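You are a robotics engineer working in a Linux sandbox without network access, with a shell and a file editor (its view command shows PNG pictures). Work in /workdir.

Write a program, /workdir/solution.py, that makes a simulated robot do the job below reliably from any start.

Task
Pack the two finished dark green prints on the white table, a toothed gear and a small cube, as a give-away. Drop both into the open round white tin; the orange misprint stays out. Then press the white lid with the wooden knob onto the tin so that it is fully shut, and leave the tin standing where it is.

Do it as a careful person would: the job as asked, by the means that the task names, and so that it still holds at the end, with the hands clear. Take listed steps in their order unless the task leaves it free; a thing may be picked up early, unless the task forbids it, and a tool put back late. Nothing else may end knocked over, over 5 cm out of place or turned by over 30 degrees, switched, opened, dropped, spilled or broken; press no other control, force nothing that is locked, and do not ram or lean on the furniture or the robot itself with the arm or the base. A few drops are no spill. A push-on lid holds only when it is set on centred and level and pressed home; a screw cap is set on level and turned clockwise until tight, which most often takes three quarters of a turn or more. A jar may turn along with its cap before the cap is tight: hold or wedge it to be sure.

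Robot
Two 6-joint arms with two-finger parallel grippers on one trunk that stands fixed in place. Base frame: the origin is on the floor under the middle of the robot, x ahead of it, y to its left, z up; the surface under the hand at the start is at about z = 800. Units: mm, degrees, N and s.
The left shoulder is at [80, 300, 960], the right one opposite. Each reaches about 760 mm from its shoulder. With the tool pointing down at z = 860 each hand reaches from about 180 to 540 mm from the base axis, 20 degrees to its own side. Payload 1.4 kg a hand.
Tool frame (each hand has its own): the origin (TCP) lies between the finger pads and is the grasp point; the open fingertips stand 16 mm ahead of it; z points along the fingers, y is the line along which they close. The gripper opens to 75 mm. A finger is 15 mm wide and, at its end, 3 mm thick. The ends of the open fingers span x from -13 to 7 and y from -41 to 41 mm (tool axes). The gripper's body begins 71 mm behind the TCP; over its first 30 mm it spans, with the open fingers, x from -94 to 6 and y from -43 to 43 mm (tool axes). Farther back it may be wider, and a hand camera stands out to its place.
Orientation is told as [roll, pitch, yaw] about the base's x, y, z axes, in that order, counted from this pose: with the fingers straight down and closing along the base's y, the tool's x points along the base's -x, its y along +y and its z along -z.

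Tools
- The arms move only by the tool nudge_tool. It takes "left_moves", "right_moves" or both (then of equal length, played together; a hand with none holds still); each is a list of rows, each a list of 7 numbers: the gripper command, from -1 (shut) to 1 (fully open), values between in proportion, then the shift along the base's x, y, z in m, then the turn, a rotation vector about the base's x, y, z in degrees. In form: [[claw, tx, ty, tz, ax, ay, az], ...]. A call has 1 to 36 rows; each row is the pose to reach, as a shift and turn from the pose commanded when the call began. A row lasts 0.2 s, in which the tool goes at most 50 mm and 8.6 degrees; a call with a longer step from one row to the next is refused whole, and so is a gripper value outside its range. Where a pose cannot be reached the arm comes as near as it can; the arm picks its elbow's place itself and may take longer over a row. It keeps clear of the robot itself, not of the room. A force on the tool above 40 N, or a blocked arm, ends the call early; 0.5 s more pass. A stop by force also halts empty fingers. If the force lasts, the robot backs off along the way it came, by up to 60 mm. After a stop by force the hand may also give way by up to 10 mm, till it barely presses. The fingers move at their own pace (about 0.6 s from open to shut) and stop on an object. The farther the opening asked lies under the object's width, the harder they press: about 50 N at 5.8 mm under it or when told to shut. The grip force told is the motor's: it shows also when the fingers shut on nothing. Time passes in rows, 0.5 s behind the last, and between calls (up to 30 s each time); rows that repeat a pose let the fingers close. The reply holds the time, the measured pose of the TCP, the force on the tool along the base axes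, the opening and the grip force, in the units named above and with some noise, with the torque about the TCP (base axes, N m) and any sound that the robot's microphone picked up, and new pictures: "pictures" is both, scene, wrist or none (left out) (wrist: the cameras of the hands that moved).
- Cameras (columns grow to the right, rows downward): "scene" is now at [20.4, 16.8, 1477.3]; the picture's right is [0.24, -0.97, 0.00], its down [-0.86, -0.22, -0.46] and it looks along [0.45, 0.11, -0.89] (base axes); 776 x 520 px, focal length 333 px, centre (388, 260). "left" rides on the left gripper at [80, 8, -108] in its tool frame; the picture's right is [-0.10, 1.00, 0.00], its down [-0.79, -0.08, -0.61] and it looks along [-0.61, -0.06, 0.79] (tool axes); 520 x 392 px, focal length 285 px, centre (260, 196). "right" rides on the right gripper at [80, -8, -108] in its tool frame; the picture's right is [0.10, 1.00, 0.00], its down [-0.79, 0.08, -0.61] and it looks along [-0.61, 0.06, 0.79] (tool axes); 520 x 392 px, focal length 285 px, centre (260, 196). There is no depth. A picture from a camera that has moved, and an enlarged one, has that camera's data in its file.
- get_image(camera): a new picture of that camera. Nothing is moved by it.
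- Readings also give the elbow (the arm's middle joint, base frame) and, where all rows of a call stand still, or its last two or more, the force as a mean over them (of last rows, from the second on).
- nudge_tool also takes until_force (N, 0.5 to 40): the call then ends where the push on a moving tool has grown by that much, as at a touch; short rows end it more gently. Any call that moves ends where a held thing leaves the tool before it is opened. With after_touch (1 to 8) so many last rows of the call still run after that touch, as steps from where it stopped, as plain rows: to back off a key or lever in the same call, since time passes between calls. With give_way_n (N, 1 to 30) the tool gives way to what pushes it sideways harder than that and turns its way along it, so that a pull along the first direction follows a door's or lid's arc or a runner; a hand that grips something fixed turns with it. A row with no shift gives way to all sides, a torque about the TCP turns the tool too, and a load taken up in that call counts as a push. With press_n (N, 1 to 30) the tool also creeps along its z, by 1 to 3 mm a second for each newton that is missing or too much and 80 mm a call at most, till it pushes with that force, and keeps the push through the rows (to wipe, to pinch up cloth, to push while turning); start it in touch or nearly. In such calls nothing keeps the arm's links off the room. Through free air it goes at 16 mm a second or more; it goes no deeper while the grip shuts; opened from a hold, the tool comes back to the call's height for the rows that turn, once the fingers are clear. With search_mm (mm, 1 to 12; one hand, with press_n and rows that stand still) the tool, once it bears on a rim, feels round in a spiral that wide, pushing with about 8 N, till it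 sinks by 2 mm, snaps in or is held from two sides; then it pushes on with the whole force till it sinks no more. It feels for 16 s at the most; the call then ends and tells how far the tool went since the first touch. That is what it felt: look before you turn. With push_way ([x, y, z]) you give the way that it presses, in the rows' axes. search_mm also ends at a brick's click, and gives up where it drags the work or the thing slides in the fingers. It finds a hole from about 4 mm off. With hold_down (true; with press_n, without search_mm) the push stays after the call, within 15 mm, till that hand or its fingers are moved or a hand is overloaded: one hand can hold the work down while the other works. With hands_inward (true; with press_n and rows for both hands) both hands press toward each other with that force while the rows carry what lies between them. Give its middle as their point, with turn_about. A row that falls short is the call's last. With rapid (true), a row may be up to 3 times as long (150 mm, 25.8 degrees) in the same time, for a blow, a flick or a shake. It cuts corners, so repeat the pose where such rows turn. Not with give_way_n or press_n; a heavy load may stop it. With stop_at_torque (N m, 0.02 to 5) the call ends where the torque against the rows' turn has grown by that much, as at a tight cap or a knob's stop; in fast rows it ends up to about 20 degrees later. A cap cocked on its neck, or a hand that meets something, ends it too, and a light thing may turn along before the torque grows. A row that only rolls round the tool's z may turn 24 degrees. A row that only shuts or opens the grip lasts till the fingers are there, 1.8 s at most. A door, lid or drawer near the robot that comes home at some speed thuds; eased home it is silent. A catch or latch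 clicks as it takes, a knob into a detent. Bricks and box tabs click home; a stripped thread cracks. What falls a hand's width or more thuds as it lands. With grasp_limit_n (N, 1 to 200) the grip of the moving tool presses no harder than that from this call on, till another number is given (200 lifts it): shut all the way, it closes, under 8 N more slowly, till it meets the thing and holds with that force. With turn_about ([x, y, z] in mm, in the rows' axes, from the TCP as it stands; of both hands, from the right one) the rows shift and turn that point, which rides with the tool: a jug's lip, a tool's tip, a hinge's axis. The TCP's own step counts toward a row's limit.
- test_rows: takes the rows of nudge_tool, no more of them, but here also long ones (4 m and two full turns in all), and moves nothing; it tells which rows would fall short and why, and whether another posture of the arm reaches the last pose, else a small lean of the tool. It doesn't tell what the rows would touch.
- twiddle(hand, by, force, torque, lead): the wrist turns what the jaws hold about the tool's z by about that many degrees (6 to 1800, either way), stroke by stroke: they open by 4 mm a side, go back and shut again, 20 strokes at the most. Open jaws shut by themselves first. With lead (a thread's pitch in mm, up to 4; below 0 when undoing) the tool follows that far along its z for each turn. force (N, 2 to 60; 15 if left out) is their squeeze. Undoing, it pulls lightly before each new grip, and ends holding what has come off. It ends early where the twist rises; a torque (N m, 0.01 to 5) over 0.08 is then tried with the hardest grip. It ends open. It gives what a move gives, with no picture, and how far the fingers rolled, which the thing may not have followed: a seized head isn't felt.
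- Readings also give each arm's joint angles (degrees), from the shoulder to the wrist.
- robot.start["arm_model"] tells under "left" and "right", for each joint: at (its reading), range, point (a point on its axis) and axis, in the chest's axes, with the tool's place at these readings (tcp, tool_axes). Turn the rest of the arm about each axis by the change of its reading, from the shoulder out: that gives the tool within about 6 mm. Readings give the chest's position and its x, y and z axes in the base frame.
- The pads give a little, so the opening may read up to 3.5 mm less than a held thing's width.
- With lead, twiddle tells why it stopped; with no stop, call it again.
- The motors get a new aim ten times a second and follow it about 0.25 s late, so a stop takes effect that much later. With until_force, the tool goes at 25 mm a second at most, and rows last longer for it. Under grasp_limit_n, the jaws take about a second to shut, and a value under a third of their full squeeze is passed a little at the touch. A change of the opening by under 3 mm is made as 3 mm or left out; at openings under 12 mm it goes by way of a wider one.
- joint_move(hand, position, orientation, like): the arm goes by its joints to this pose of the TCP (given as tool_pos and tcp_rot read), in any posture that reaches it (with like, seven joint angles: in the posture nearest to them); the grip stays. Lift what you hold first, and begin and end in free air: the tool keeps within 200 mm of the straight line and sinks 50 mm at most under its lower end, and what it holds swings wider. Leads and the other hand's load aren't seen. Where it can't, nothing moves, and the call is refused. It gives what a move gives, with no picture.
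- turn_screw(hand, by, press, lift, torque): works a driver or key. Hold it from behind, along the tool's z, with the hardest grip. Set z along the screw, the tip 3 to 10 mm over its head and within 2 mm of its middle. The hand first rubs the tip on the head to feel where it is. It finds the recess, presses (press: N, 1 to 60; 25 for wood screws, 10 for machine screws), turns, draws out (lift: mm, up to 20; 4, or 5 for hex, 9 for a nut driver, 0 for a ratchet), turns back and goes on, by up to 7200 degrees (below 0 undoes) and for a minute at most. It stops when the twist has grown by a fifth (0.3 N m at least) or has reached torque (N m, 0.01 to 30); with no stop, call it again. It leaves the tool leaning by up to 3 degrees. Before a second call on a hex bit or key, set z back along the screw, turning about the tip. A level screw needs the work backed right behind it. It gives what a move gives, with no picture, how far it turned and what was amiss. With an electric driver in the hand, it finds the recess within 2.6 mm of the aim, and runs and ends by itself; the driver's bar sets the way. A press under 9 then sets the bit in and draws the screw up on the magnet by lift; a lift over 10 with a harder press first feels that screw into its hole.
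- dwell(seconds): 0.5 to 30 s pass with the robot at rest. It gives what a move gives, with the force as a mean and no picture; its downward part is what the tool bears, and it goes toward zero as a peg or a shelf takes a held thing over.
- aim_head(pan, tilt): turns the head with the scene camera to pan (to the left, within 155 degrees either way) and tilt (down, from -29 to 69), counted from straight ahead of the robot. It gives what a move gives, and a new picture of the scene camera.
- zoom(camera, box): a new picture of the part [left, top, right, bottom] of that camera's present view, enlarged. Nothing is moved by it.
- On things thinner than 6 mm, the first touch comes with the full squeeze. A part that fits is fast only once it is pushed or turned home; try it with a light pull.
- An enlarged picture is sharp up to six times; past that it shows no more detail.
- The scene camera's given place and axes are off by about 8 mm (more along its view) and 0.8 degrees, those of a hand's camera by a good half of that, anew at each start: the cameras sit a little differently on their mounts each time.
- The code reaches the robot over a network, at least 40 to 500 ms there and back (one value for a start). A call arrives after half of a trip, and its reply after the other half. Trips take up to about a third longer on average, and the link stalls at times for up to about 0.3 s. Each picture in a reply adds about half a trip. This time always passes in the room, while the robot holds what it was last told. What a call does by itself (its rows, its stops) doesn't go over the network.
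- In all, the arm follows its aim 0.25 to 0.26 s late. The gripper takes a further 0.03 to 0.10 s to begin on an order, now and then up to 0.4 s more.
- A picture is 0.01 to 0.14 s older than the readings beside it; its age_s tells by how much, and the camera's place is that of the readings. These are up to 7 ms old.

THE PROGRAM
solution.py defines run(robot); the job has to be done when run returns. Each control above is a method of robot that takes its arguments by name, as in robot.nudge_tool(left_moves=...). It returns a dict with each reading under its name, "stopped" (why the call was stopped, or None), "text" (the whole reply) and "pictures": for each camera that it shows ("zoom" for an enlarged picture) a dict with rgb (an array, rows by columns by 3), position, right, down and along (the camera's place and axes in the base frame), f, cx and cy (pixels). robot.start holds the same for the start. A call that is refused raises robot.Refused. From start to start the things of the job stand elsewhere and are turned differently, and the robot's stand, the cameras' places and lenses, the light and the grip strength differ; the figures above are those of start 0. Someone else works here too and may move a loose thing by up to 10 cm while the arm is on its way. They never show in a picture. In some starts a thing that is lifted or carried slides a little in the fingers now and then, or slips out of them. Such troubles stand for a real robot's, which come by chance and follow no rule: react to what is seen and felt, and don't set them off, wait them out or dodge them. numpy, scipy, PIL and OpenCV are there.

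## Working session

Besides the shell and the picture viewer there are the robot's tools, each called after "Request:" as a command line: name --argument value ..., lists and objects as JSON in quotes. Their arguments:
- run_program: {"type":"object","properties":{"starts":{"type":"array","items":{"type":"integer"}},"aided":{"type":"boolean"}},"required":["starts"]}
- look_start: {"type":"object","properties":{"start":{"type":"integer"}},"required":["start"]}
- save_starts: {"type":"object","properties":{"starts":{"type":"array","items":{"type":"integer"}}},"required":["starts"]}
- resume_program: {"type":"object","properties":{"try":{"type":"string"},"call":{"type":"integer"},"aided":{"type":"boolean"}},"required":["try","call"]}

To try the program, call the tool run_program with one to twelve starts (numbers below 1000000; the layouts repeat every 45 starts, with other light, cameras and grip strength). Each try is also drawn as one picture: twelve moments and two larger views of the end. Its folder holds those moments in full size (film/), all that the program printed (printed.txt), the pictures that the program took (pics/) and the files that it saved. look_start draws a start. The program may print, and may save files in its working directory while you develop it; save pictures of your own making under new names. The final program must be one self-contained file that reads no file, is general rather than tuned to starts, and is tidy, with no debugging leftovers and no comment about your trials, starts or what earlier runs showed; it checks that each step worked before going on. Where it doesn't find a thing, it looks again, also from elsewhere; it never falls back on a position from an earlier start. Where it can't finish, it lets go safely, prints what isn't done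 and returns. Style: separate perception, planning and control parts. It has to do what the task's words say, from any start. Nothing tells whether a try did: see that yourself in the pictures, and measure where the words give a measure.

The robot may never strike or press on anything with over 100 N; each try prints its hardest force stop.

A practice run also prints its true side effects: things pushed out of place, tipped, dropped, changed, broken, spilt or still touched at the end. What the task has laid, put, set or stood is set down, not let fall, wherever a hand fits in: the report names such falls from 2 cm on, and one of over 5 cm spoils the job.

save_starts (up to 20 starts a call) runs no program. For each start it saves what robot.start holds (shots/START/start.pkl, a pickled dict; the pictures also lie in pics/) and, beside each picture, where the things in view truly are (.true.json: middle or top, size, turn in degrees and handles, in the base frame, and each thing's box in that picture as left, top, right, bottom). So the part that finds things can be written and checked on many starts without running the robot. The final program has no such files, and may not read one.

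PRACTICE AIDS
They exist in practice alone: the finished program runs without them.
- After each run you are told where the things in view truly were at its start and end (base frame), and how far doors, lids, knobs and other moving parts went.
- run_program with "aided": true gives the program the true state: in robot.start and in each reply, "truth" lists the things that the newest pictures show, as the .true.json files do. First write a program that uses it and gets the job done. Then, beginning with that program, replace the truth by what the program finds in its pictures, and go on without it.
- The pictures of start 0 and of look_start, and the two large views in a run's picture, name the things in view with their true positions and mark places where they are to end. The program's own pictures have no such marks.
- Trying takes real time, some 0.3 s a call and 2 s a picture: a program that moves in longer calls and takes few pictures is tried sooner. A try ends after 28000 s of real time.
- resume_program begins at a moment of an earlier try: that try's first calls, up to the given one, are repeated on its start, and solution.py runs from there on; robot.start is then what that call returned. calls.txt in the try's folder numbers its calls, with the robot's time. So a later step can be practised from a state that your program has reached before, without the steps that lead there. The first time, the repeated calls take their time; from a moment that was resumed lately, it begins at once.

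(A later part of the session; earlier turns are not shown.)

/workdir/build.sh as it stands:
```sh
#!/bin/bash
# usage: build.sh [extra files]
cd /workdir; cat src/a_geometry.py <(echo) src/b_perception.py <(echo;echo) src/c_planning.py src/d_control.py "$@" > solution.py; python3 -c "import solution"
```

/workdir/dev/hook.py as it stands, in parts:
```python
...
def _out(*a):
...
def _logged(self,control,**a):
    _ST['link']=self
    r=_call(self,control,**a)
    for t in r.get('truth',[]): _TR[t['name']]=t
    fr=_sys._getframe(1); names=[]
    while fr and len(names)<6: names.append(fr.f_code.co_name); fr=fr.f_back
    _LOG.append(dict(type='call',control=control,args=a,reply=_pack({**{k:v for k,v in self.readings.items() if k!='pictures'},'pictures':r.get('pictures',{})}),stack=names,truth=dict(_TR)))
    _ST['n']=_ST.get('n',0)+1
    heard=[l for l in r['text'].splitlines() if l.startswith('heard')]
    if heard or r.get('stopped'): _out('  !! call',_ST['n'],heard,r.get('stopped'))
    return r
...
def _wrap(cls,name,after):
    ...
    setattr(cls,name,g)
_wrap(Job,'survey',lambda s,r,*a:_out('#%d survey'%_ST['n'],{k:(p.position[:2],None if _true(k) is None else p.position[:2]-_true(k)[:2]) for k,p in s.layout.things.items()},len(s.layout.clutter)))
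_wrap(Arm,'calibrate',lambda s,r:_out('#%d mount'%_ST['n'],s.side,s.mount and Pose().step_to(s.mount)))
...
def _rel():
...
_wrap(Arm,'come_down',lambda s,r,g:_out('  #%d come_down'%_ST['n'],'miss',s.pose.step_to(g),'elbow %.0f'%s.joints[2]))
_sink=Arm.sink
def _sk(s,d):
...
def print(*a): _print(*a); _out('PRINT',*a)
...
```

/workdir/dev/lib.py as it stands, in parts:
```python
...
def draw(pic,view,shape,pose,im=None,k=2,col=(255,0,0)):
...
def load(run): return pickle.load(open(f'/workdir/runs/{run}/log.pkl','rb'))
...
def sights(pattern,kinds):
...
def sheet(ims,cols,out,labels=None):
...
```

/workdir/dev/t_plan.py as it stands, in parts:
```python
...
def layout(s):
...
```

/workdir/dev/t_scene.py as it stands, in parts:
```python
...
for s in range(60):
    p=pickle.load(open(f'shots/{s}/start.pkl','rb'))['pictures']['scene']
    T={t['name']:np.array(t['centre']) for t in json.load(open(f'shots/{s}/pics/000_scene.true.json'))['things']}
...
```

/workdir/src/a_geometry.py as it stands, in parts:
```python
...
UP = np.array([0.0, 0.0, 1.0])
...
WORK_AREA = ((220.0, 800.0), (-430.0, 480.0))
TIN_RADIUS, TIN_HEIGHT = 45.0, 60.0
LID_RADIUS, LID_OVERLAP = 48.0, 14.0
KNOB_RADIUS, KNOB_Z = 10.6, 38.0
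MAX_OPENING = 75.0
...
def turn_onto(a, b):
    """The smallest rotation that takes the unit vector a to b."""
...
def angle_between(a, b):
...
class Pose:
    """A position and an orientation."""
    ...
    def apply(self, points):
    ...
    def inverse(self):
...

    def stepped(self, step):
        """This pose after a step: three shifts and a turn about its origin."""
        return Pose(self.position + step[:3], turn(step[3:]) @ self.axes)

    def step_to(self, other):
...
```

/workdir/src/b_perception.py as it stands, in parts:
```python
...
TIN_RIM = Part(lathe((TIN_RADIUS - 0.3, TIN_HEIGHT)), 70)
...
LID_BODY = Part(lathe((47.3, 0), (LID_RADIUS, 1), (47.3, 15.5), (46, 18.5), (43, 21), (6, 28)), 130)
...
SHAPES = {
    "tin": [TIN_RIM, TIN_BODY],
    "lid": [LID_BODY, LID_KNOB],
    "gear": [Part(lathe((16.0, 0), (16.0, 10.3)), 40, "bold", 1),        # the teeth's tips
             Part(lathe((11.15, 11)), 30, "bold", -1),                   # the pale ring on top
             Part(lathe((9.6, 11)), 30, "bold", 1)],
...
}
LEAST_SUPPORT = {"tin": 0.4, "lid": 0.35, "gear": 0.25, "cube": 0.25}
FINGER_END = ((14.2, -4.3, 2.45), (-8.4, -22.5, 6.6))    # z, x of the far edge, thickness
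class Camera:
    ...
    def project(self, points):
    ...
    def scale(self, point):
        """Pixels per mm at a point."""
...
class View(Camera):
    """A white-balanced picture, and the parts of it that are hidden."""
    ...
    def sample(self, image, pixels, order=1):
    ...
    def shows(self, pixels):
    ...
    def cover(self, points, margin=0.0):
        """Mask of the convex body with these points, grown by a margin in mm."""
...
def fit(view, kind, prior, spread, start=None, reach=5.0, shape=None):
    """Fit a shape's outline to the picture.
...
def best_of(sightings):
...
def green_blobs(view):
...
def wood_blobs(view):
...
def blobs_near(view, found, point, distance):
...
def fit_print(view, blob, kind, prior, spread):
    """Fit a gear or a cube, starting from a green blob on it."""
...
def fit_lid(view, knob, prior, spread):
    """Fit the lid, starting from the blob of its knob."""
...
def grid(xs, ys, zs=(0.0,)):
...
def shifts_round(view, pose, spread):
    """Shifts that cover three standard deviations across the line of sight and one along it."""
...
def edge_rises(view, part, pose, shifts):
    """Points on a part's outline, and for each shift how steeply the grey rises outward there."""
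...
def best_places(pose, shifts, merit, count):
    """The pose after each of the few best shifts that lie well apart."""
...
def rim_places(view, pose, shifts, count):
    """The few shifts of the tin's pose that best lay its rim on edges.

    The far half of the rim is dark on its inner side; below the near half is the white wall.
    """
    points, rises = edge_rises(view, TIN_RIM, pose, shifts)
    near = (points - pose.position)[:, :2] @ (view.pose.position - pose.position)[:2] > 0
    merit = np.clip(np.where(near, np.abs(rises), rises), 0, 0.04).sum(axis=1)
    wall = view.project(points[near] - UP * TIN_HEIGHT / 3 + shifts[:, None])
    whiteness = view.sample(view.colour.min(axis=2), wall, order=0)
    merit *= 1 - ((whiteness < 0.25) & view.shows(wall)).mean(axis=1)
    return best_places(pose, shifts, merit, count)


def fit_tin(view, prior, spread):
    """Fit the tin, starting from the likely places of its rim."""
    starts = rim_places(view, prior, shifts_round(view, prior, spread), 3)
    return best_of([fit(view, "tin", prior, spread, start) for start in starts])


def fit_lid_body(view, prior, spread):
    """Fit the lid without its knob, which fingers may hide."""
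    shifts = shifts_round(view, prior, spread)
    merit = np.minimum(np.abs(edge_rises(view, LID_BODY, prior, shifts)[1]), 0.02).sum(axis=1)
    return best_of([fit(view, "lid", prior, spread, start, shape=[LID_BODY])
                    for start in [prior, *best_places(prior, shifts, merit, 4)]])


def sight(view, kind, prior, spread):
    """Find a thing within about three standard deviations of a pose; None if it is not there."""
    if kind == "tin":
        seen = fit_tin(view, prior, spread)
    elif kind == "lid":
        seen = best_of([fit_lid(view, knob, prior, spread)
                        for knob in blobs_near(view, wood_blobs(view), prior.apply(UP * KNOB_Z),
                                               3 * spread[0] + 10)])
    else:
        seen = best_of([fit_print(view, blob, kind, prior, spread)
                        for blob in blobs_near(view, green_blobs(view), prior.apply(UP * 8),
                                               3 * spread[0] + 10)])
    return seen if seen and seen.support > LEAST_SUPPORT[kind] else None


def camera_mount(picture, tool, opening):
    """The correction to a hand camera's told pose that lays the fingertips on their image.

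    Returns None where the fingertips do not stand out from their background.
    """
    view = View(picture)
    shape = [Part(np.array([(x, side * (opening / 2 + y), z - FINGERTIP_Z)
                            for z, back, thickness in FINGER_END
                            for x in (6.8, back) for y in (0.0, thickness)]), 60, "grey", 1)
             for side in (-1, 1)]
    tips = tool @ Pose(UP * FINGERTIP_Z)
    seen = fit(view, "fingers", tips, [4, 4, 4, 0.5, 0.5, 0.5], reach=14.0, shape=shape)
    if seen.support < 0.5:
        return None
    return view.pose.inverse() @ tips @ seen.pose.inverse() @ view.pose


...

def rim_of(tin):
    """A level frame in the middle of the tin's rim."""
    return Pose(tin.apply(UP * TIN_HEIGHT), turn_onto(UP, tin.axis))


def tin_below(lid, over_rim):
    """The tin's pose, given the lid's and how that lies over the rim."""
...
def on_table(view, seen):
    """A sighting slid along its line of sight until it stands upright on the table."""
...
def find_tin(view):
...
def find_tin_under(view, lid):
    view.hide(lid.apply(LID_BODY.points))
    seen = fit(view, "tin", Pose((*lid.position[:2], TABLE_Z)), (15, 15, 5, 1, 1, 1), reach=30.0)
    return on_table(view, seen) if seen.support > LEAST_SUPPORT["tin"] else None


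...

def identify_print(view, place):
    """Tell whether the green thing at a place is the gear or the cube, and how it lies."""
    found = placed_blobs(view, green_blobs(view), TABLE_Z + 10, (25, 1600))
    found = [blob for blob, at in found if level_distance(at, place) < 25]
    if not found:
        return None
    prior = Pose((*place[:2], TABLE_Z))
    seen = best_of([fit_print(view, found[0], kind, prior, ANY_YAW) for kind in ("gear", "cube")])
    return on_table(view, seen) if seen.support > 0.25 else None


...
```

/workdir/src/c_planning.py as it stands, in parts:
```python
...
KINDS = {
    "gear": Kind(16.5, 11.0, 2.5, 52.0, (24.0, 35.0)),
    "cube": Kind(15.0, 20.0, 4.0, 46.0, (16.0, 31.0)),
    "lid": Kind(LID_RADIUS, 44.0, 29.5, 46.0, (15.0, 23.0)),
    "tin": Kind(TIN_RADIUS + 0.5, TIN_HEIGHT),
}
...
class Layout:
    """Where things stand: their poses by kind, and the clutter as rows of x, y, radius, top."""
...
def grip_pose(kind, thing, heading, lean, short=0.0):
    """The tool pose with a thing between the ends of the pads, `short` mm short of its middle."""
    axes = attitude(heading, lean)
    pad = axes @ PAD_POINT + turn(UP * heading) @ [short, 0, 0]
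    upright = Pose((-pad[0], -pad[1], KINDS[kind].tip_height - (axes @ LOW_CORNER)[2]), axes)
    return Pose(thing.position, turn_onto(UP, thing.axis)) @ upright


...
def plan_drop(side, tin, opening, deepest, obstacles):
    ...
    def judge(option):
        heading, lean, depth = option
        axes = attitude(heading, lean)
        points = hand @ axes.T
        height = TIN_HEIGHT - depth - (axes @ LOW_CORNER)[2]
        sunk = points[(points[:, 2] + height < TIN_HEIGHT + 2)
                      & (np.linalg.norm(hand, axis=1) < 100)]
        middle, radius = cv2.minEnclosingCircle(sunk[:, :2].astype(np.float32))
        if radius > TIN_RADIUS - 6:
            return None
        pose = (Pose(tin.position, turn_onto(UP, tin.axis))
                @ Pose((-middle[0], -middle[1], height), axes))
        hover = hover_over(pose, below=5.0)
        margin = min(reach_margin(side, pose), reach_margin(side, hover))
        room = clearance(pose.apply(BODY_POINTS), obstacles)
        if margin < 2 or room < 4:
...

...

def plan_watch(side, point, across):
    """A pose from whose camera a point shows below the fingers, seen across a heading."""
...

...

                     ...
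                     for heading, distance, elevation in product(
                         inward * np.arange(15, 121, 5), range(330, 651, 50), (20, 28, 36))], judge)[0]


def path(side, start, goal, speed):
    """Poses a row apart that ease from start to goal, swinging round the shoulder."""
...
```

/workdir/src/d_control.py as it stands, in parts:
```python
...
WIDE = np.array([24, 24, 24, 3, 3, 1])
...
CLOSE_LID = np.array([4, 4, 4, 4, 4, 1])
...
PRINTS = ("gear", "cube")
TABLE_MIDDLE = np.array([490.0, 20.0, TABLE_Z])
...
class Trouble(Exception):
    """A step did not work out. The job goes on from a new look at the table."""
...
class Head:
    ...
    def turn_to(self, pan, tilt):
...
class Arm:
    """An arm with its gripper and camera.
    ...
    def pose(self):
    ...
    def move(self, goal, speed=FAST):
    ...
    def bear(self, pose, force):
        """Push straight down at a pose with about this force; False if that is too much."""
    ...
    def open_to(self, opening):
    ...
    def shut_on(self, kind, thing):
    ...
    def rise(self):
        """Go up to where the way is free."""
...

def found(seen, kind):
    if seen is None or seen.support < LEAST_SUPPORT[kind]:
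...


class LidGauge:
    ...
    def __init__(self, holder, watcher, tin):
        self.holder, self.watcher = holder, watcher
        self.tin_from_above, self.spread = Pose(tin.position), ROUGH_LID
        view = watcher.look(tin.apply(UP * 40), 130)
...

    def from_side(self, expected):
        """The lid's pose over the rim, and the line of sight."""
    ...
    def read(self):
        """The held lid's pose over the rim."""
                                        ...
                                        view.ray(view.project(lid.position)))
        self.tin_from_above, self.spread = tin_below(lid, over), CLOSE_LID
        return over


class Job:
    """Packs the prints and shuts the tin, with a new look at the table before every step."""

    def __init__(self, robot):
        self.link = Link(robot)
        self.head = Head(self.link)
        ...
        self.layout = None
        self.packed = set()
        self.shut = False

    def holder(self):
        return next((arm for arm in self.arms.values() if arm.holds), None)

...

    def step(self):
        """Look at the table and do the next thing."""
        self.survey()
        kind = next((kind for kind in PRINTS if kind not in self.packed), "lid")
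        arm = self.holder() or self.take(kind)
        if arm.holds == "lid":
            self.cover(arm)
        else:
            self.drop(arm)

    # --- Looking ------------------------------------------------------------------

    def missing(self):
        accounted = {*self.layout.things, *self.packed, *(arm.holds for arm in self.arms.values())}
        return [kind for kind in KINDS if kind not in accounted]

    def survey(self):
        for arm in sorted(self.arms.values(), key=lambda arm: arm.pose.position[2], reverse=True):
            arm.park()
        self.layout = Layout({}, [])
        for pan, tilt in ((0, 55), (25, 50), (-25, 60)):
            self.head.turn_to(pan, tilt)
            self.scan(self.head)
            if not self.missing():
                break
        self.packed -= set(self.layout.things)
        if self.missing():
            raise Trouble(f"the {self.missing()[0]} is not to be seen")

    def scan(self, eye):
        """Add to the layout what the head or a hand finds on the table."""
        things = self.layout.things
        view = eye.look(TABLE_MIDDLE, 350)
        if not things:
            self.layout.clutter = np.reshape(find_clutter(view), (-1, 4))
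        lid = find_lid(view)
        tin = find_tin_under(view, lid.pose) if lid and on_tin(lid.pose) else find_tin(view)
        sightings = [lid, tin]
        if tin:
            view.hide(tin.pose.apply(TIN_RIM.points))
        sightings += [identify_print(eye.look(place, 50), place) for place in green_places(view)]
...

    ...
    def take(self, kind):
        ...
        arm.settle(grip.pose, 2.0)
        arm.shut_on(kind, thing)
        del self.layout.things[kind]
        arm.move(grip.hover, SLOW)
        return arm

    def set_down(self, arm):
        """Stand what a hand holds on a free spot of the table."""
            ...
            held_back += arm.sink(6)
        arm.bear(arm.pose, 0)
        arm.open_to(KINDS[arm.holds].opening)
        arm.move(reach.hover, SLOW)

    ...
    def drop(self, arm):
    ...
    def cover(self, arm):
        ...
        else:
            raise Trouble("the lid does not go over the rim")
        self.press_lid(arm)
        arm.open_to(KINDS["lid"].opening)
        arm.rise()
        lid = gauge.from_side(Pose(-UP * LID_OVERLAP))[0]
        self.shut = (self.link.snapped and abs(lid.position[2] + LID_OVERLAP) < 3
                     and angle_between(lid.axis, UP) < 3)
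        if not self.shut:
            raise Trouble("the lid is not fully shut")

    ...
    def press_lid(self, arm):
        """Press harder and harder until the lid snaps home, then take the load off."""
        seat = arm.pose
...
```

```bash
cd /workdir && cat > dev/gstat.py <<'EOF'
exec(open('/workdir/dev/lib.py').read())
rows=[]
for d in sorted(glob.glob('runs/'+sys.argv[1])):
    if not os.path.exists(d+'/log.pkl'): continue
    tri=None; E=[]
    for e in load(os.path.basename(d)):
        if e['type']=='tri': tri=e['args']
        if e['type']=='gauge':
            T=e['truth']; t=np.array(T['lid']['centre'])-T['gift tin']['centre']-UP*52; p=Pose(*e['pose']); g=p.position+(p.axis-UP)*22
            if tri is not None and t[2]<20:
                s,sl,a,al=tri; h=sl*[1,1,0]/np.linalg.norm(sl[:2]); c=np.cross(h,UP); ac=np.cross(al,UP)/np.linalg.norm(al[:2]); s=s+(p.axis-UP)*22; a=a+(p.axis-UP)*22
                E.append([(g-t)@c,(g-t)@h,(g-t)[2],(s-t)@sl,(a-t)@ac,angle_between(p.axis,UP)-T['lid']['tilt']])
            elif t[2]<20: E.append([np.nan]*6)
            tri=None
    if E: print(d[5:],len(E),'noabove',np.isnan(np.array(E)[:,0]).sum(),np.nanmean(E,0)); rows+=E
print('cross, along, z, side depth, above lat, tilt'); print(np.nanmean(rows,0),np.nanstd(rows,0))
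EOF
python3 dev/gstat.py '012*' 2>/dev/null; for s in 14 16 8; do echo == $s; grep -E "GAUGE|sink|bear|heard|PRINT" runs/012_start$s/out.txt | cut -c1-170; tail -n 6 runs/012_start$s/out.txt | grep side; done
```

```text
012_start0 5 noabove 1 [-0.24  0.94 -0.87 -0.66  0.99  0.  ]
012_start13 2 noabove 0 [ 0.28 -0.63  0.44 -4.64 -0.58 -0.55]
012_start14 5 noabove 0 [-0.27 -0.54  0.57 -3.76 -0.45 -0.32]
012_start16 3 noabove 0 [-0.39  0.73 -0.95  0.98  0.72 -0.03]
012_start2 4 noabove 1 [-0.15 -0.54  0.04  1.43 -0.57 -0.29]
012_start24 5 noabove 0 [-0.05 -0.41  0.61  0.28 -0.37 -0.56]
012_start3 7 noabove 0 [-0.05  0.18 -0.48 -0.29  0.2  -0.31]
012_start30 2 noabove 0 [-0.08 -0.3  -0.47 -0.81 -0.22 -0.2 ]
012_start33 2 noabove 0 [ 0.37 -0.36  0.46 -1.4   0.29 -0.53]
012_start43 2 noabove 0 [-0.22 -0.44 -0.11 -0.34  0.43 -0.09]
012_start5 5 noabove 1 [ 0.1  -0.79  0.54 -0.21 -0.81 -0.74]
012_start8 2 noabove 0 [-0.22 -0.02  0.16 -5.6   0.1   0.13]
cross, along, z, side depth, above lat, tilt
[-0.09 -0.14 -0.01 -1.01 -0.04 -0.32] [0.29 0.64 0.7  2.15 0.64 0.45]
== 14
#69 GAUGE [-11.48 -10.11  45.59] t[-0.1 -0.2] true [-12. -10.  44.] tilt 1
#74 GAUGE [-1.08  2.77 10.99] t[0.1 0.1] true [-1.  2. 10.] tilt 1
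#78 GAUGE [ 1.74  0.17 11.9 ] t[ 0.4 -0.5] true [ 1.  0. 12.] tilt 1
#82 GAUGE [-1.3  -0.56  0.49] t[-0.   0.3] true [-1. -1.  0.] tilt 1
#85 GAUGE [-0.12  0.9   8.52] t[-0.   0.1] true [0. 0. 8.] tilt 0
#89 GAUGE [-0.03  0.97  6.95] t[0.2 0. ] true [0. 0. 6.] tilt 0
  #90 sink 13.9 moved [ -0.5  -1.1 -16.2  -0.1   0.2   0. ] true [ -1.   0. -10.] tilt 0 tin [626. -58. 800.]
  #91 sink 7.0 moved [ 2.6  1.1 -3.1  0.3 -0.6  0. ] true [  0.   0. -13.] tilt 1 tin [628. -58. 800.]
  !! call 92 ['heard: snap'] None
  #92 bear 2 True miss [ 1.  -0.6  1.9  0.1 -0.2 -0.1] F [-4.3, -1.4, 1.4] lid [628. -58. 845.] 1 tin [628. -58. 800.]
  !! call 93 ['heard: pop'] None
  #93 bear 0 True miss [-0.8 -0.9 -0.4  0.1  0.2 -0.1] F [2.1, 1.2, 0.5] lid [629. -58. 845.] 0 tin [628. -58. 800.]
  !! call 94 ['heard: snap'] None
PRINT Both prints are packed and the tin is shut.
     fit tin_side 0.80 0.34 [ 2.7 -0.4 -0.3  0.2  0.3  0.1]
   side  [ -0.74   3.61 -12.31] t[1.1 0.2]
== 16
#65 GAUGE [-10.7   -5.62  47.78] t[ 1.7 -3.4] true [-13.  -7.  46.] tilt 4
#70 GAUGE [-0.28  1.78  9.58] t[0.4 0.3] true [-1.  2. 10.] tilt 1
#74 GAUGE [-1.24 -0.54 -0.26] t[0.8 0.2] true [-2.  0.  1.] tilt 0
#78 GAUGE [0.25 0.03 6.83] t[0.2 0.5] true [0. 0. 8.] tilt 1
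  #79 sink 13.8 moved [ -0.1   0.  -15.   -0.1   0.2  -0. ] true [ 0.  0. -7.] tilt 1 tin [544. -39. 800.]
  #80 sink 7.0 moved [ 0.4  0.3 -5.9  0.  -0.1  0. ] true [  0.   0. -12.] tilt 1 tin [544. -39. 800.]
  #81 bear 2 True miss [ 0.4 -0.4  0.5 -0.1 -0.2 -0.1] F [-3.3, -1.5, 3.3] lid [544. -39. 846.] 1 tin [544. -39. 800.]
  !! call 82 ['heard: snap'] None
  #82 bear 3 True miss [ 0.9 -0.3  1.8  0.1 -0.3 -0. ] F [-1.6, -1.3, 2.9] lid [544. -39. 845.] 1 tin [544. -39. 800.]
  #83 bear 0 True miss [-0.3 -1.3 -0.6 -0.1  0.2 -0.1] F [2.4, 0.8, 0.9] lid [545. -39. 845.] 1 tin [544. -39. 800.]
PRINT Both prints are packed and the tin is shut.
     fit tin_side 0.84 0.34 [ 0.4  0.9 -0.   0.1  0.6 -0.1]
   side  [  1.    -1.41 -15.98] t[ 0.9 -0.3]
== 8
#63 GAUGE [ -7.66 -13.35  47.02] t[1.7 2.7] true [ -7. -14.  46.] tilt 4
#68 GAUGE [-2.47  1.2   6.28] t[0.3 1. ] true [-2.  1.  6.] tilt 1
#72 GAUGE [0.52 0.23 5.05] t[ 0.2 -0.2] true [0. 0. 5.] tilt 0
  #73 sink 12.0 moved [ -0.4  -0.4 -12.   -0.2   0.1  -0.1] true [ 0.  0. -7.] tilt 0 tin [542. -21. 800.]
  #74 sink 7.0 moved [ 0.4  0.6 -4.6  0.1 -0.2 -0. ] true [  0.   0. -12.] tilt 0 tin [542. -21. 800.]
  #75 bear 2 True miss [ 0.8 -1.   2.1 -0.  -0.1 -0.2] F [-2.8, -1.4, 2.0] lid [543. -21. 847.] 0 tin [542. -21. 800.]
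  #76 bear 3 True miss [ 0.7 -0.5  2.3 -0.  -0.3 -0.1] F [1.3, 0.6, 4.7] lid [542. -21. 847.] 0 tin [542. -21. 800.]
  !! call 77 ['heard: snap'] None
  #77 bear 4 True miss [ 0.8 -0.6  3.4 -0.  -0.5 -0.2] F [2.2, 1.6, 6.0] lid [542. -21. 846.] 0 tin [542. -21. 800.]
  #78 bear 0 True miss [-0.1 -0.6 -1.3  0.   0.3  0. ] F [-3.1, -1.9, -1.0] lid [542. -21. 846.] 0 tin [542. -21. 800.]
PRINT Both prints are packed and the tin is shut.
     fit tin_side 0.74 0.34 [0.3 1.  0.7 0.2 0.2 0. ]
   side  [ -1.55   3.1  -12.72] t[-0.3 -0.2]
```

```bash
cd /workdir && for s in 13 5; do echo == $s; grep -B7 -A3 "PRINT Try" runs/012_start$s/out.txt | cut -c1-200; done; grep -c come_down runs/012*/out.txt; grep -h "fit " runs/012*/out.txt | awk '{print $2,$3}' | sort | awk '{a[$1]=a[$1]" "$2} END{for(k in a) print k,a[k]}'
```

```text
== 13
#30 mount left [ 3.5 -0.9 -7.9 -0.  -0.  -0.2]
#31 sight cube sup 0.94 vis 1.00 pos [723.8  57.4 803.1] step [  3.2 -11.    3.1  -0.2  -0.6   1. ] tilt [-0.2 -0.6] err [ 4.8 -5.6  3.1]
  #32 take left d 11 at [681.7  72.9 895. ] miss [ 0.5 -0.9  6.3  0.1 -0.5 -0.1] F [15.3, -5.4, -0.2] w 46.4
  #33 settle left d 54 at [699.4  64.  846.4] miss [ 3.2  0.8 -0.1  0.  -0.1 -0. ] F [-8.9, 3.8, 0.8] w 46.4
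  #34 settle left d 3 at [705.3  63.9 848.8] miss [-2.7  0.9 -2.5  0.2  0.6  0.1] F [-9.9, 4.0, 0.3] w 46.4
  #35 settle left d 4 at [701.2  65.2 843.1] miss [ 1.4 -0.4  3.2 -0.2 -0.6  0.1] F [1.2, -1.6, -0.3] w 46.4
#36 sight cube NONE 
PRINT Trying again: the cube is not where it was.
  #37 rise left d 59 at [680.3  72.  887.5] miss [ 1.   0.2 10.6 -0.3 -0.8  0.1] F [5.5, -0.8, -1.6] w 46.4
  #38 park left d 505 at [320.9 418.  958.4] miss [-0.9  2.  -8.4 -0.5  1.4  0.3] F [2.8, 1.1, 1.0] w 46.4
#40 survey {'cube': (array([720.6,  68.4]), array([1.6, 5.4])), 'tin': (array([442.2,  53.6]), array([0.2, 4.6])), 'lid': (array([ 591.1, -208. ]), array([1.1, 2. ]))} 26
--
#76 GAUGE [-43.47  50.14  18.96] t[-0.8 -0. ] true [ 2. -5. 46.] tilt 2
  #77 centre_lid right d 67 at [480.4  -4.1 950.6] miss [ 1.7 -0.3 -2.6  0.1 -0.  -0.2] F [-2.4, -0.5, -1.0] w 19.8
  #78 come_down miss [-0.6 -0.6 -1.5 -0.6  0.1 -0.6] elbow 53
  #79 come_down miss [ 0.5  0.2 -0.5  0.1  0.1 -0.1] elbow 53
     fit lid_above 0.62 0.83 [-0.6 -0.3 -0.  -1.3  1.2  0.2]
     fit lid_side 0.85 1.00 [-2.3  5.1 -0.4  1.5 -1.   0. ]
     fit tin_side 0.26 0.63 [-1.4 -0.6  0.6  0.1  0.2  0.1]
PRINT Trying again: the tin is not where it was.
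  #82 park left d 201 at [320.2 418.3 948.1] miss [-0.2  1.7  1.9  0.6 -0.4  0.2] F [-2.6, -1.8, -1.3] w 30.1
  #83 park right d 446 at [ 320.3 -418.8  951.8] miss [-0.3 -1.2 -1.8  0.1  0.2  0.1] F [2.8, -0.8, 0.2] w 19.8
#84 survey {'tin': (array([442.4,  53.6]), array([0.4, 4.6]))} 26
== 5
PLAN cube ('left', -91, 48) true [514.  20. 800.]
  #30 take left d 417 at [519.9  58.7 902.4] miss [-0.9 -2.1 -0.5 -0.3 -0.3 -0.4] F [-7.3, 1.6, 0.0] w 46.4
#30 mount left [-0.6 -1.7  2.6  0.   0.  -0.1]
#31 sight cube sup 0.97 vis 1.00 pos [517.2   9.3 807.2] step [ -1.  -12.3   7.2  -1.   -3.   -1.6] tilt [-1.1 -3. ] err [  3.2 -10.7   7.2]
  #32 take left d 12 at [522.4  46.9 903.1] miss [ 0.8  0.2 -1.3 -0.1  0.1  0.1] F [-8.6, 1.3, -1.1] w 46.4
  #33 settle left d 55 at [519.2  30.2 849.7] miss [ 1.1 -0.3  1.2 -0.1 -0.7  0.3] F [-1.9, 1.7, 1.9] w 46.4
#34 sight cube NONE 
PRINT Trying again: the cube is not where it was.
  #35 rise left d 51 at [522.7  44.3 898.9] miss [-0.5  2.1 -0.9 -0.   0.3  0.1] F [-3.0, -0.6, -0.6] w 46.4
  #36 park left d 430 at [318.  419.7 947. ] miss [2.  0.3 3.  0.4 0.6 0.1] F [2.9, 1.3, 0.6] w 46.4
#38 survey {'tin': (array([434.7,   6.5]), array([ 3.7, -0.5])), 'lid': (array([ 445.6, -161.7]), array([ 5.6, -1.7])), 'cube': (array([518.2,  21.6]), array([4.2, 1.6]))} 45
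runs/012_start0/out.txt:6
runs/012_start13/out.txt:6
runs/012_start14/out.txt:9
runs/012_start16/out.txt:6
runs/012_start2/out.txt:8
runs/012_start24/out.txt:9
runs/012_start3/out.txt:13
runs/012_start30/out.txt:3
runs/012_start33/out.txt:4
runs/012_start43/out.txt:3
runs/012_start5/out.txt:7
runs/012_start8/out.txt:4
tin_above  0.09 0.51 0.52 0.53 0.58 0.58 0.60 0.61 0.64 0.70 0.70 0.70 0.71 0.72 0.74 0.74 0.75 0.76 0.77 0.77 0.77 0.77 0.77 0.78 0.78 0.79 0.79 0.79 0.79 0.80 0.80 0.80 0.81 0.81 0.81 0.81 0.81 0.82 0.82 0.82 0.82 0.83 0.83 0.83 0.83 0.84 0.84 0.84 0.85 0.85 0.85 0.85 0.86 0.88 0.88 0.89 0.91
lid_above  0.50 0.52 0.54 0.55 0.55 0.57 0.58 0.59 0.62 0.63 0.64 0.64 0.64 0.64 0.64 0.64 0.65 0.65 0.65 0.65 0.65 0.65 0.66 0.66 0.66 0.66 0.67 0.67 0.67 0.67 0.67 0.68 0.68 0.68 0.68 0.68 0.69 0.70 0.70 0.71 0.71 0.71 0.71 0.71 0.71 0.71 0.72 0.72 0.72 0.73 0.73 0.73 0.74 0.74 0.74 0.74 0.74 0.75
tin_side  0.26 0.42 0.69 0.72 0.74 0.75 0.75 0.75 0.75 0.76 0.76 0.76 0.77 0.78 0.78 0.78 0.78 0.78 0.79 0.79 0.79 0.79 0.79 0.79 0.79 0.79 0.79 0.79 0.80 0.80 0.80 0.80 0.80 0.80 0.80 0.80 0.80 0.80 0.81 0.81 0.81 0.81 0.81 0.81 0.81 0.81 0.81 0.82 0.82 0.82 0.83 0.83 0.83 0.83 0.83 0.83 0.84 0.84 0.84 0.84 0.84 0.84 0.85 0.85 0.85 0.85 0.85 0.86 0.86 0.87
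lid_side  0.60 0.62 0.63 0.64 0.67 0.67 0.69 0.69 0.70 0.72 0.73 0.74 0.76 0.78 0.78 0.78 0.78 0.79 0.79 0.79 0.79 0.80 0.80 0.80 0.80 0.80 0.80 0.80 0.80 0.80 0.80 0.81 0.81 0.81 0.81 0.81 0.82 0.82 0.82 0.82 0.82 0.82 0.83 0.83 0.84 0.84 0.84 0.84 0.84 0.84 0.84 0.85 0.85 0.85 0.85 0.85 0.86 0.86 0.86 0.87 0.87 0.88 0.89 0.89 0.89 0.89 0.89 0.91 0.92 0.93
```

```bash
cd /workdir && python3 - <<'EOF'
exec(open('/workdir/dev/lib.py').read())
ims=[];L=[]
for pat,ns in(('012_start13',(36,74)),('012_start5',(34,))):
  for c in sights(pat,['cube','tin']):
    if c['n'] in ns or (pat=='012_start13' and c['kind']=='tin' and c['support'] and c['support']<0.6):
        v=c['view']; im=draw(c['pic'],v,SHAPES[c['kind']],c['prior'],k=1,col=(255,255,0))
        if c['seen']: im=draw(c['pic'],v,SHAPES[c['kind']],c['seen'],im,k=1)
        ims.append(cv2.resize(im,(520,392))); L.append(f"{pat} {c['n']} {c['support']}")
        if c['kind']=='cube':
            u=v.project(c['prior'].apply(UP*10)).astype(int); r,g,b=v.colour[u[1]-8:u[1]+8,u[0]-8:u[0]+8].reshape(-1,3).mean(0); print(r,g,b,(g-r)/(g+r+.1),[(b.area/v.scale(c['prior'].position)**2) for b in green_blobs(v)][:5])
sheet(ims,3,'/tmp/s.png',L)
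EOF
```

```text
0.06602477 0.104472265 0.09041881 0.14213647 [np.float64(253.08118922698645), np.float64(46.64749830690505), np.float64(23.743329826054318), np.float64(9.625674253805805), np.float64(4.195806726017914)]
0.051529527 0.07550749 0.07412911 0.10561258 [np.float64(55.519411078982124), np.float64(25.485043908172383), np.float64(19.38983409997864), np.float64(18.5948067336925), np.float64(8.038610036893195)]
```

View /tmp/s.png

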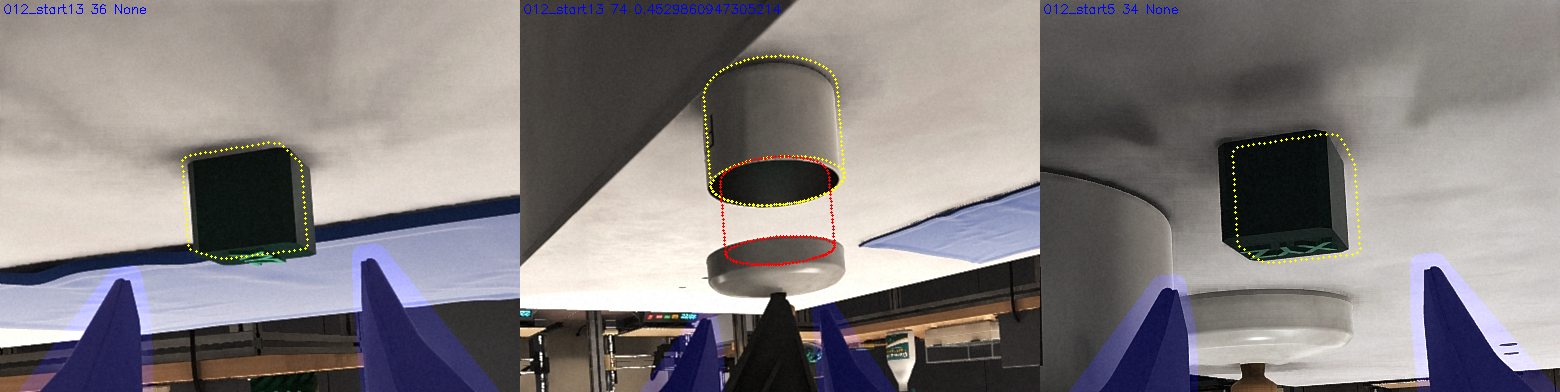

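```bash
cd /workdir && python3 - <<'EOF'
exec(open('/workdir/dev/lib.py').read())
for c in sights('012_start13',['tin']):
    if c['n']==74:
        v=c['view']; pr=c['prior']; sp=c['spread']
        sh=shifts_round(v,pr,sp)
        for st in [pr]+rim_places(v,pr,sh,6):
            s=fit(v,'tin',pr,sp,st); print(st.position-pr.position,s.support,s.visible,pr.step_to(s.pose))
        s=fit(v,'tin',pr,sp,pr)
        pts,r=edge_rises(v,TIN_RIM,s.pose,np.zeros((1,3))); print(r)
        near=(pts-s.pose.position)[:,:2]@(v.pose.position-s.pose.position)[:2]>0
        print(v.sample(v.colour.min(axis=2),v.project(pts[near]-UP*20),order=0))
EOF
```

```text
[0. 0. 0.] 0.8434452256145 1.0 [  4.65 -10.06  -2.36   0.39  -0.14   0.24]
[ 11.35 -19.84  43.16] 0.4006635190125914 1.0 [-6.1   5.99 51.42 -0.32 -1.85 -0.02]
[-2.71 -1.36 50.55] 0.40040626150243264 1.0 [-6.05  5.89 51.4  -0.33 -1.85 -0.02]
[ 24.1  -40.47  37.41] 0.4529860947305214 1.0 [ 49.62 -66.    27.3   -0.81  -0.72  -0.05]
[  9.32 -23.07  -6.17] 0.843564679057804 1.0 [  4.64 -10.06  -2.36   0.39  -0.14   0.24]
[-2.6  -4.28  3.31] 0.8433854792772745 1.0 [  4.65 -10.06  -2.36   0.39  -0.14   0.25]
[-16.66  14.21  10.7 ] 0.8437783630023309 1.0 [  4.59 -10.01  -2.34   0.39  -0.13   0.19]
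[[0.4  0.39 0.38 0.36 0.33 0.33 0.33 0.34 0.38 0.39 0.41 0.43 0.46 0.47 0.41 0.26 0.23 0.2  0.2  0.16 0.19 0.2  0.21 0.23 0.24 0.25 0.27 0.29 0.31 0.36 0.41 0.46 0.46
  0.43 0.4 ]]
[0.4  0.26 0.24 0.24 0.25 0.24 0.33 0.35 0.38 0.39 0.4  0.43 0.45 0.49 0.52 0.56 0.65 0.73]
```

```bash
cd /workdir && nproc && cat > dev/t_rank.py <<'EOF'
exec(open('/workdir/dev/lib.py').read())
C=[c for c in sights('01[0-9]*',['tin']) if c['spread'][0]>10 and not (c['run'].startswith('011') and c['call']['stack'][2]=='from_above')]
for c in C:
    v=c['view']; s=best_of([fit(v,'tin',c['prior'],c['spread'],st) for st in [c['prior'],c['seen'] or c['prior']]+rim_places(v,c['prior'],shifts_round(v,c['prior'],c['spread']),6)]); c['best']=s
print(len(C),np.sort([round(c['best'].support,2) for c in C]))
S=[]
for s in range(60):
    p=pickle.load(open(f'shots/{s}/start.pkl','rb'))['pictures']['scene']; v=View(p); t=find_tin(v)
    if t: S.append((v,t.pose))
def variant(view,pose,shifts,count,f,w):
    points,rises=edge_rises(view,TIN_RIM,pose,shifts)
    near=(points-pose.position)[:,:2]@(view.pose.position-pose.position)[:2]>0
    merit=f(np.maximum(np.where(near,np.abs(rises),rises),0)).sum(axis=1)
    wall=view.project(points[near]-UP*20+shifts[:,None]); wh=view.sample(view.colour.min(axis=2),wall,order=0)
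    merit*=1-((wh<w)&view.shows(wall)).mean(axis=1)
    return best_places(pose,shifts,merit,count)
def rank(v,P,good):
    d=[np.linalg.norm(v.project(p.apply(UP*60))-v.project(good.apply(UP*60)))/v.scale(good.position) for p in P]
    return next((i for i,x in enumerate(d) if x<6),9)
(x0,x1),(y0,y1)=WORK_AREA; mid=Pose(((x0+x1)/2,(y0+y1)/2,800)); G=grid(np.arange(x0,x1,4),np.arange(y0,y1,4),[800])-mid.position
for name,f in (('clip',lambda r:np.minimum(r,.04)),('soft.05',lambda r:r/(r+.05)),('soft.15',lambda r:r/(r+.15)),('sqrt',np.sqrt)):
  for w in (.25,.17):
    R=[rank(c['view'],variant(c['view'],c['prior'],shifts_round(c['view'],c['prior'],c['spread']),6,f,w),c['best'].pose) for c in C if c['best'].support>.6]
    R2=[rank(v,variant(v,mid,G,8,f,w),g) for v,g in S]
    print(name,w,np.bincount(R),np.bincount(R2))
EOF
time python3 dev/t_rank.py
```

```text
2
83 [0.48 0.51 0.57 0.69 0.69 0.7  0.71 0.72 0.72 0.73 0.73 0.73 0.74 0.74 0.74 0.75 0.75 0.75 0.75 0.76 0.76 0.76 0.77 0.77 0.77 0.77 0.77 0.77 0.77 0.78 0.78 0.78 0.78
 0.79 0.79 0.79 0.79 0.79 0.79 0.79 0.8  0.8  0.8  0.8  0.8  0.8  0.8  0.8  0.8  0.8  0.8  0.81 0.82 0.82 0.82 0.83 0.83 0.83 0.83 0.83 0.83 0.84 0.84 0.84 0.84 0.84
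 0.85 0.85 0.85 0.85 0.85 0.85 0.86 0.86 0.86 0.86 0.87 0.87 0.87 0.87 0.87 0.88 0.89]
clip 0.25 [74  2  2  1  0  0  0  0  0  1] [59  0  0  0  0  0  0  0  0  1]
clip 0.17 [76  2  0  1  0  0  0  0  0  1] [59  0  0  0  0  0  0  0  0  1]
soft.05 0.25 [77  0  2  0  0  0  0  0  0  1] [59  0  0  0  0  0  0  0  0  1]
soft.05 0.17 [77  0  2  0  0  0  0  0  0  1] [59  0  0  0  0  0  0  0  0  1]
soft.15 0.25 [78  1  0  0  0  0  0  0  0  1] [59  0  0  0  0  0  0  0  0  1]
soft.15 0.17 [78  1  0  0  0  0  0  0  0  1] [59  0  0  0  0  0  0  0  0  1]
sqrt 0.25 [78  0  1  0  0  0  0  0  0  1] [59  0  0  0  0  0  0  1]
sqrt 0.17 [78  0  1  0  0  0  0  0  0  1] [59  0  0  0  0  0  0  0  0  1]
real	3m40.929s
user	4m24.477s
sys	0m12.677s
```

```bash
cd /workdir && python3 - <<'EOF'
p='src/b_perception.py'; s=open(p).read()
s=s.replace('''    merit = np.clip(np.where(near, np.abs(rises), rises), 0, 0.04).sum(axis=1)
''','''    rises = np.where(near, np.abs(rises), np.maximum(rises, 0))
    merit = (rises / (rises + 0.15)).sum(axis=1)
''').replace("(whiteness < 0.25)","(whiteness < 0.2)")
s=s.replace('''    starts = rim_places(view, prior, shifts_round(view, prior, spread), 3)
''','''    starts = [prior, *rim_places(view, prior, shifts_round(view, prior, spread), 4)]
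''')
s=s.replace('''    merit = np.minimum(np.abs(edge_rises(view, LID_BODY, prior, shifts)[1]), 0.02).sum(axis=1)
''','''    rises = np.abs(edge_rises(view, LID_BODY, prior, shifts)[1])
    merit = (rises / (rises + 0.05)).sum(axis=1)
''')
s=s.replace('LEAST_SUPPORT = {"tin": 0.4, "lid": 0.35, "gear": 0.25, "cube": 0.25}','LEAST_SUPPORT = {"tin": 0.55, "lid": 0.4, "gear": 0.28, "cube": 0.4}')
a=s.index('def sight('); b=s.index('def camera_mount')
s=s[:a]+'''def sight(view, kind, prior, spread):
    """Find a thing within about three standard deviations of a pose; None if it is not there."""
    distance = 3 * spread[0] + 10
    if kind == "tin":
        fits = [fit_tin(view, prior, spread)]
    elif kind == "lid":
        fits = [fit_lid(view, knob, prior, spread)
                for knob in blobs_near(view, wood_blobs(view), prior.apply(UP * KNOB_Z), distance)]
    else:
        fits = [fit_print(view, blob, kind, prior, spread)
                for blob in blobs_near(view, green_blobs(view), prior.apply(UP * 8), distance)]
    if distance < 25:       # so near, no colour is needed, which shade may swallow
        fits.append(fit(view, kind, prior, spread, reach=9.0))
    seen = best_of(fits)
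    return seen if seen and seen.support > LEAST_SUPPORT[kind] else None


'''+s[b:]
s=s.replace('''def rim_of(tin):
    """A level frame in the middle of the tin's rim."""
    return Pose(tin.apply(UP * TIN_HEIGHT), turn_onto(UP, tin.axis))
''','''def rim_of(tin):
    return tin.unspun() @ Pose(UP * TIN_HEIGHT)
''')
s=s.replace('''    return on_table(view, seen) if seen.support > LEAST_SUPPORT["tin"] else None''','''    return on_table(view, seen) if seen.support > 0.4 else None''')
s=s.replace('''def identify_print(''','''def green_inside(view, tin):
    """Whether something green shows in the tin's opening."""
    opening = view.cover(tin.apply(TIN_RIM.points)) > 0
    return any((blob.mask & opening).sum() > 20 * view.scale(tin.position) ** 2
               for blob in green_blobs(view))


def identify_print(''')
open(p,'w').write(s)

p='src/a_geometry.py'; s=open(p).read()
s=s.replace('''    def stepped(self, step):''','''    def unspun(self):
        """This pose without the turn about its own z axis, as for a round thing."""
        return Pose(self.position, turn_onto(UP, self.axis))

    def stepped(self, step):''')
open(p,'w').write(s)

p='src/c_planning.py'; s=open(p).read()
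s=s.replace("return Pose(thing.position, turn_onto(UP, thing.axis)) @ upright","return thing.unspun() @ upright")
s=s.replace('''        pose = (Pose(tin.position, turn_onto(UP, tin.axis))
                @ Pose((-middle[0], -middle[1], height), axes))''','''        pose = tin.unspun() @ Pose((-middle[0], -middle[1], height), axes)''')
s=s.replace("def plan_watch(side, point, across):","def plan_watch(side, point, across, elevations=(20, 28, 36)):").replace("range(330, 651, 50), (20, 28, 36))]","range(330, 651, 50), elevations)]")
open(p,'w').write(s)

p='src/d_control.py'; s=open(p).read()
s=s.replace('''def found(seen, kind):''','''class Lookout:
    """A hand's camera far from the work, put right by where the tin shows in it."""

    def __init__(self, arm, tin):
        self.arm = arm
        seen = tin and sight(arm.look(tin.apply(UP * 40), 130), "tin", tin, WIDE)
        self.correction = tin.unspun() @ seen.pose.unspun().inverse() if seen else Pose()

    def look(self, point, radius):
        view = self.arm.look(self.correction.inverse().apply(point), radius)
        view.pose = self.correction @ view.pose
        return view


def found(seen, kind):''')
a=s.index('    def step(self):'); b=s.index('    def scan(self')
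s=s[:a]+'''    def step(self):
        """Look at the table and do the next thing."""
        self.survey()
        if self.holder() and self.tries_with_grip >= 2:
            return self.set_down(self.holder())
        kind = next((kind for kind in PRINTS if kind not in self.packed), "lid")
        arm = self.holder() or self.take(kind)
        self.tries_with_grip += 1
        if arm.holds == "lid":
            self.cover(arm)
        else:
            self.drop(arm)

    def park(self):
        for arm in sorted(self.arms.values(), key=lambda arm: -arm.pose.position[2]):
            arm.park()

    # --- Looking ------------------------------------------------------------------

    def missing(self):
        accounted = {*self.layout.things, *self.packed, *(arm.holds for arm in self.arms.values())}
        return [kind for kind in KINDS if kind not in accounted]

    def viewpoints(self):
        """Bring one eye after another to bear on the table: the head, then each free hand."""
        for pan, tilt in ((0, 55), (25, 50), (-25, 60)):
            self.head.turn_to(pan, tilt)
            yield self.head
        for arm in self.arms.values():
            tin = self.layout.things.get("tin")
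            post = plan_watch(arm.side, (tin.position if tin else TABLE_MIDDLE) + UP * 40, 0, (36,))
            if post and not arm.holds:
                arm.opening = MAX_OPENING
                arm.move(post)
                yield Lookout(arm, tin)
                arm.park()

    def survey(self):
        self.park()
        self.layout = Layout({}, [])
        for eye in self.viewpoints():
            self.scan(eye)
            self.packed -= set(self.layout.things)
            if not self.missing():
                return self.park()
        kind, tin = self.missing()[0], self.layout.things.get("tin")
        if (self.missing() == [self.last_taken] and kind in PRINTS
                and green_inside(self.head.look(tin.position, 100), tin)):
            print(f"The {kind} slipped and is nowhere on the table: it counts as fallen into the tin.")
            return self.packed.add(kind)
        raise Trouble(f"the {kind} is not to be seen")

'''+s[b:]
s=s.replace('''        self.packed = set()
        self.shut = False
''','''        self.packed = set()
        self.shut = False
        self.last_taken = None
        self.tries_with_grip = 0
''')
s=s.replace('''        arm.shut_on(kind, thing)
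        del self.layout''','''        arm.shut_on(kind, thing)
        self.last_taken, self.tries_with_grip = kind, 0
        del self.layout''')
s=s.replace('''        self.press_lid(arm)
        arm.open_to(KINDS["lid"].opening)
        arm.rise()
        lid = gauge.from_side(Pose(-UP * LID_OVERLAP))[0]
        self.shut = (self.link.snapped and abs(lid.position[2] + LID_OVERLAP) < 3
                     and angle_between(lid.axis, UP) < 3)
        if not self.shut:
''','''        try:
            self.press_lid(arm)
        finally:
            arm.open_to(KINDS["lid"].opening)
        arm.rise()
        self.shut = self.link.snapped and gauge.sits_home()
        if not self.shut:
''')
s=s.replace('''        self.tin_from_above, self.spread = tin_below(lid, over), CLOSE_LID
        return over
''','''        self.tin_from_above, self.spread = tin_below(lid, over), CLOSE_LID
        return over

    def sits_home(self):
        """Whether the lid, once let go, lies level and all the way down."""
        lid, line = self.from_side(Pose(-UP * LID_OVERLAP))
        depth = lid.position[:2] @ line[:2] / (line[:2] @ line[:2])
        return lid.position[2] - depth * line[2] < 2 - LID_OVERLAP and angle_between(lid.axis, UP) < 3
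''')
s=s.replace('''        """Press harder and harder until the lid snaps home, then take the load off."""''','''        """Press harder and harder until the lid snaps home, then ease off without pulling."""''').replace('''                break
        arm.bear(arm.pose, 0)
''','''                break
        arm.bear(arm.pose, 2)
''')
s=s.replace('''            for arm in sorted(self.arms.values(), key=lambda arm: arm.pose.position[2], reverse=True):
                arm.park()
        except''','''            self.park()
        except''')
open(p,'w').write(s)
p='dev/hook.py'; s=open(p).read()
s=s.replace("_sink=Arm.sink","_wrap(LidGauge,'sits_home',lambda s,r:_out('HOME',r,_rel()))\n_sink=Arm.sink")
s=s.replace("""    for t in r.get('truth',[]): _TR[t['name']]=t
    fr=""","""    for t in r.get('truth',[]):
        o=_TR.get(t['name']); hold=[a.holds for a in _ST['job'].arms.values()] if 'job' in _ST else []
        if o and np.linalg.norm(np.array(o['centre'])-t['centre'])>6 and t['name'] not in [_NAMES.get(h) for h in hold]: _out('  MOVED',t['name'],o['centre'],t['centre'],'tilt',t.get('tilt'))
        _TR[t['name']]=t
    fr=""")
s=s.replace("_wrap(Job,'survey'","_wrap(Job,'__init__',lambda s,r,*a:_ST.update(job=s))\n_wrap(Job,'survey'")
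open(p,'w').write(s)
EOF
./build.sh dev/hook.py
```

```text
(no output)
```

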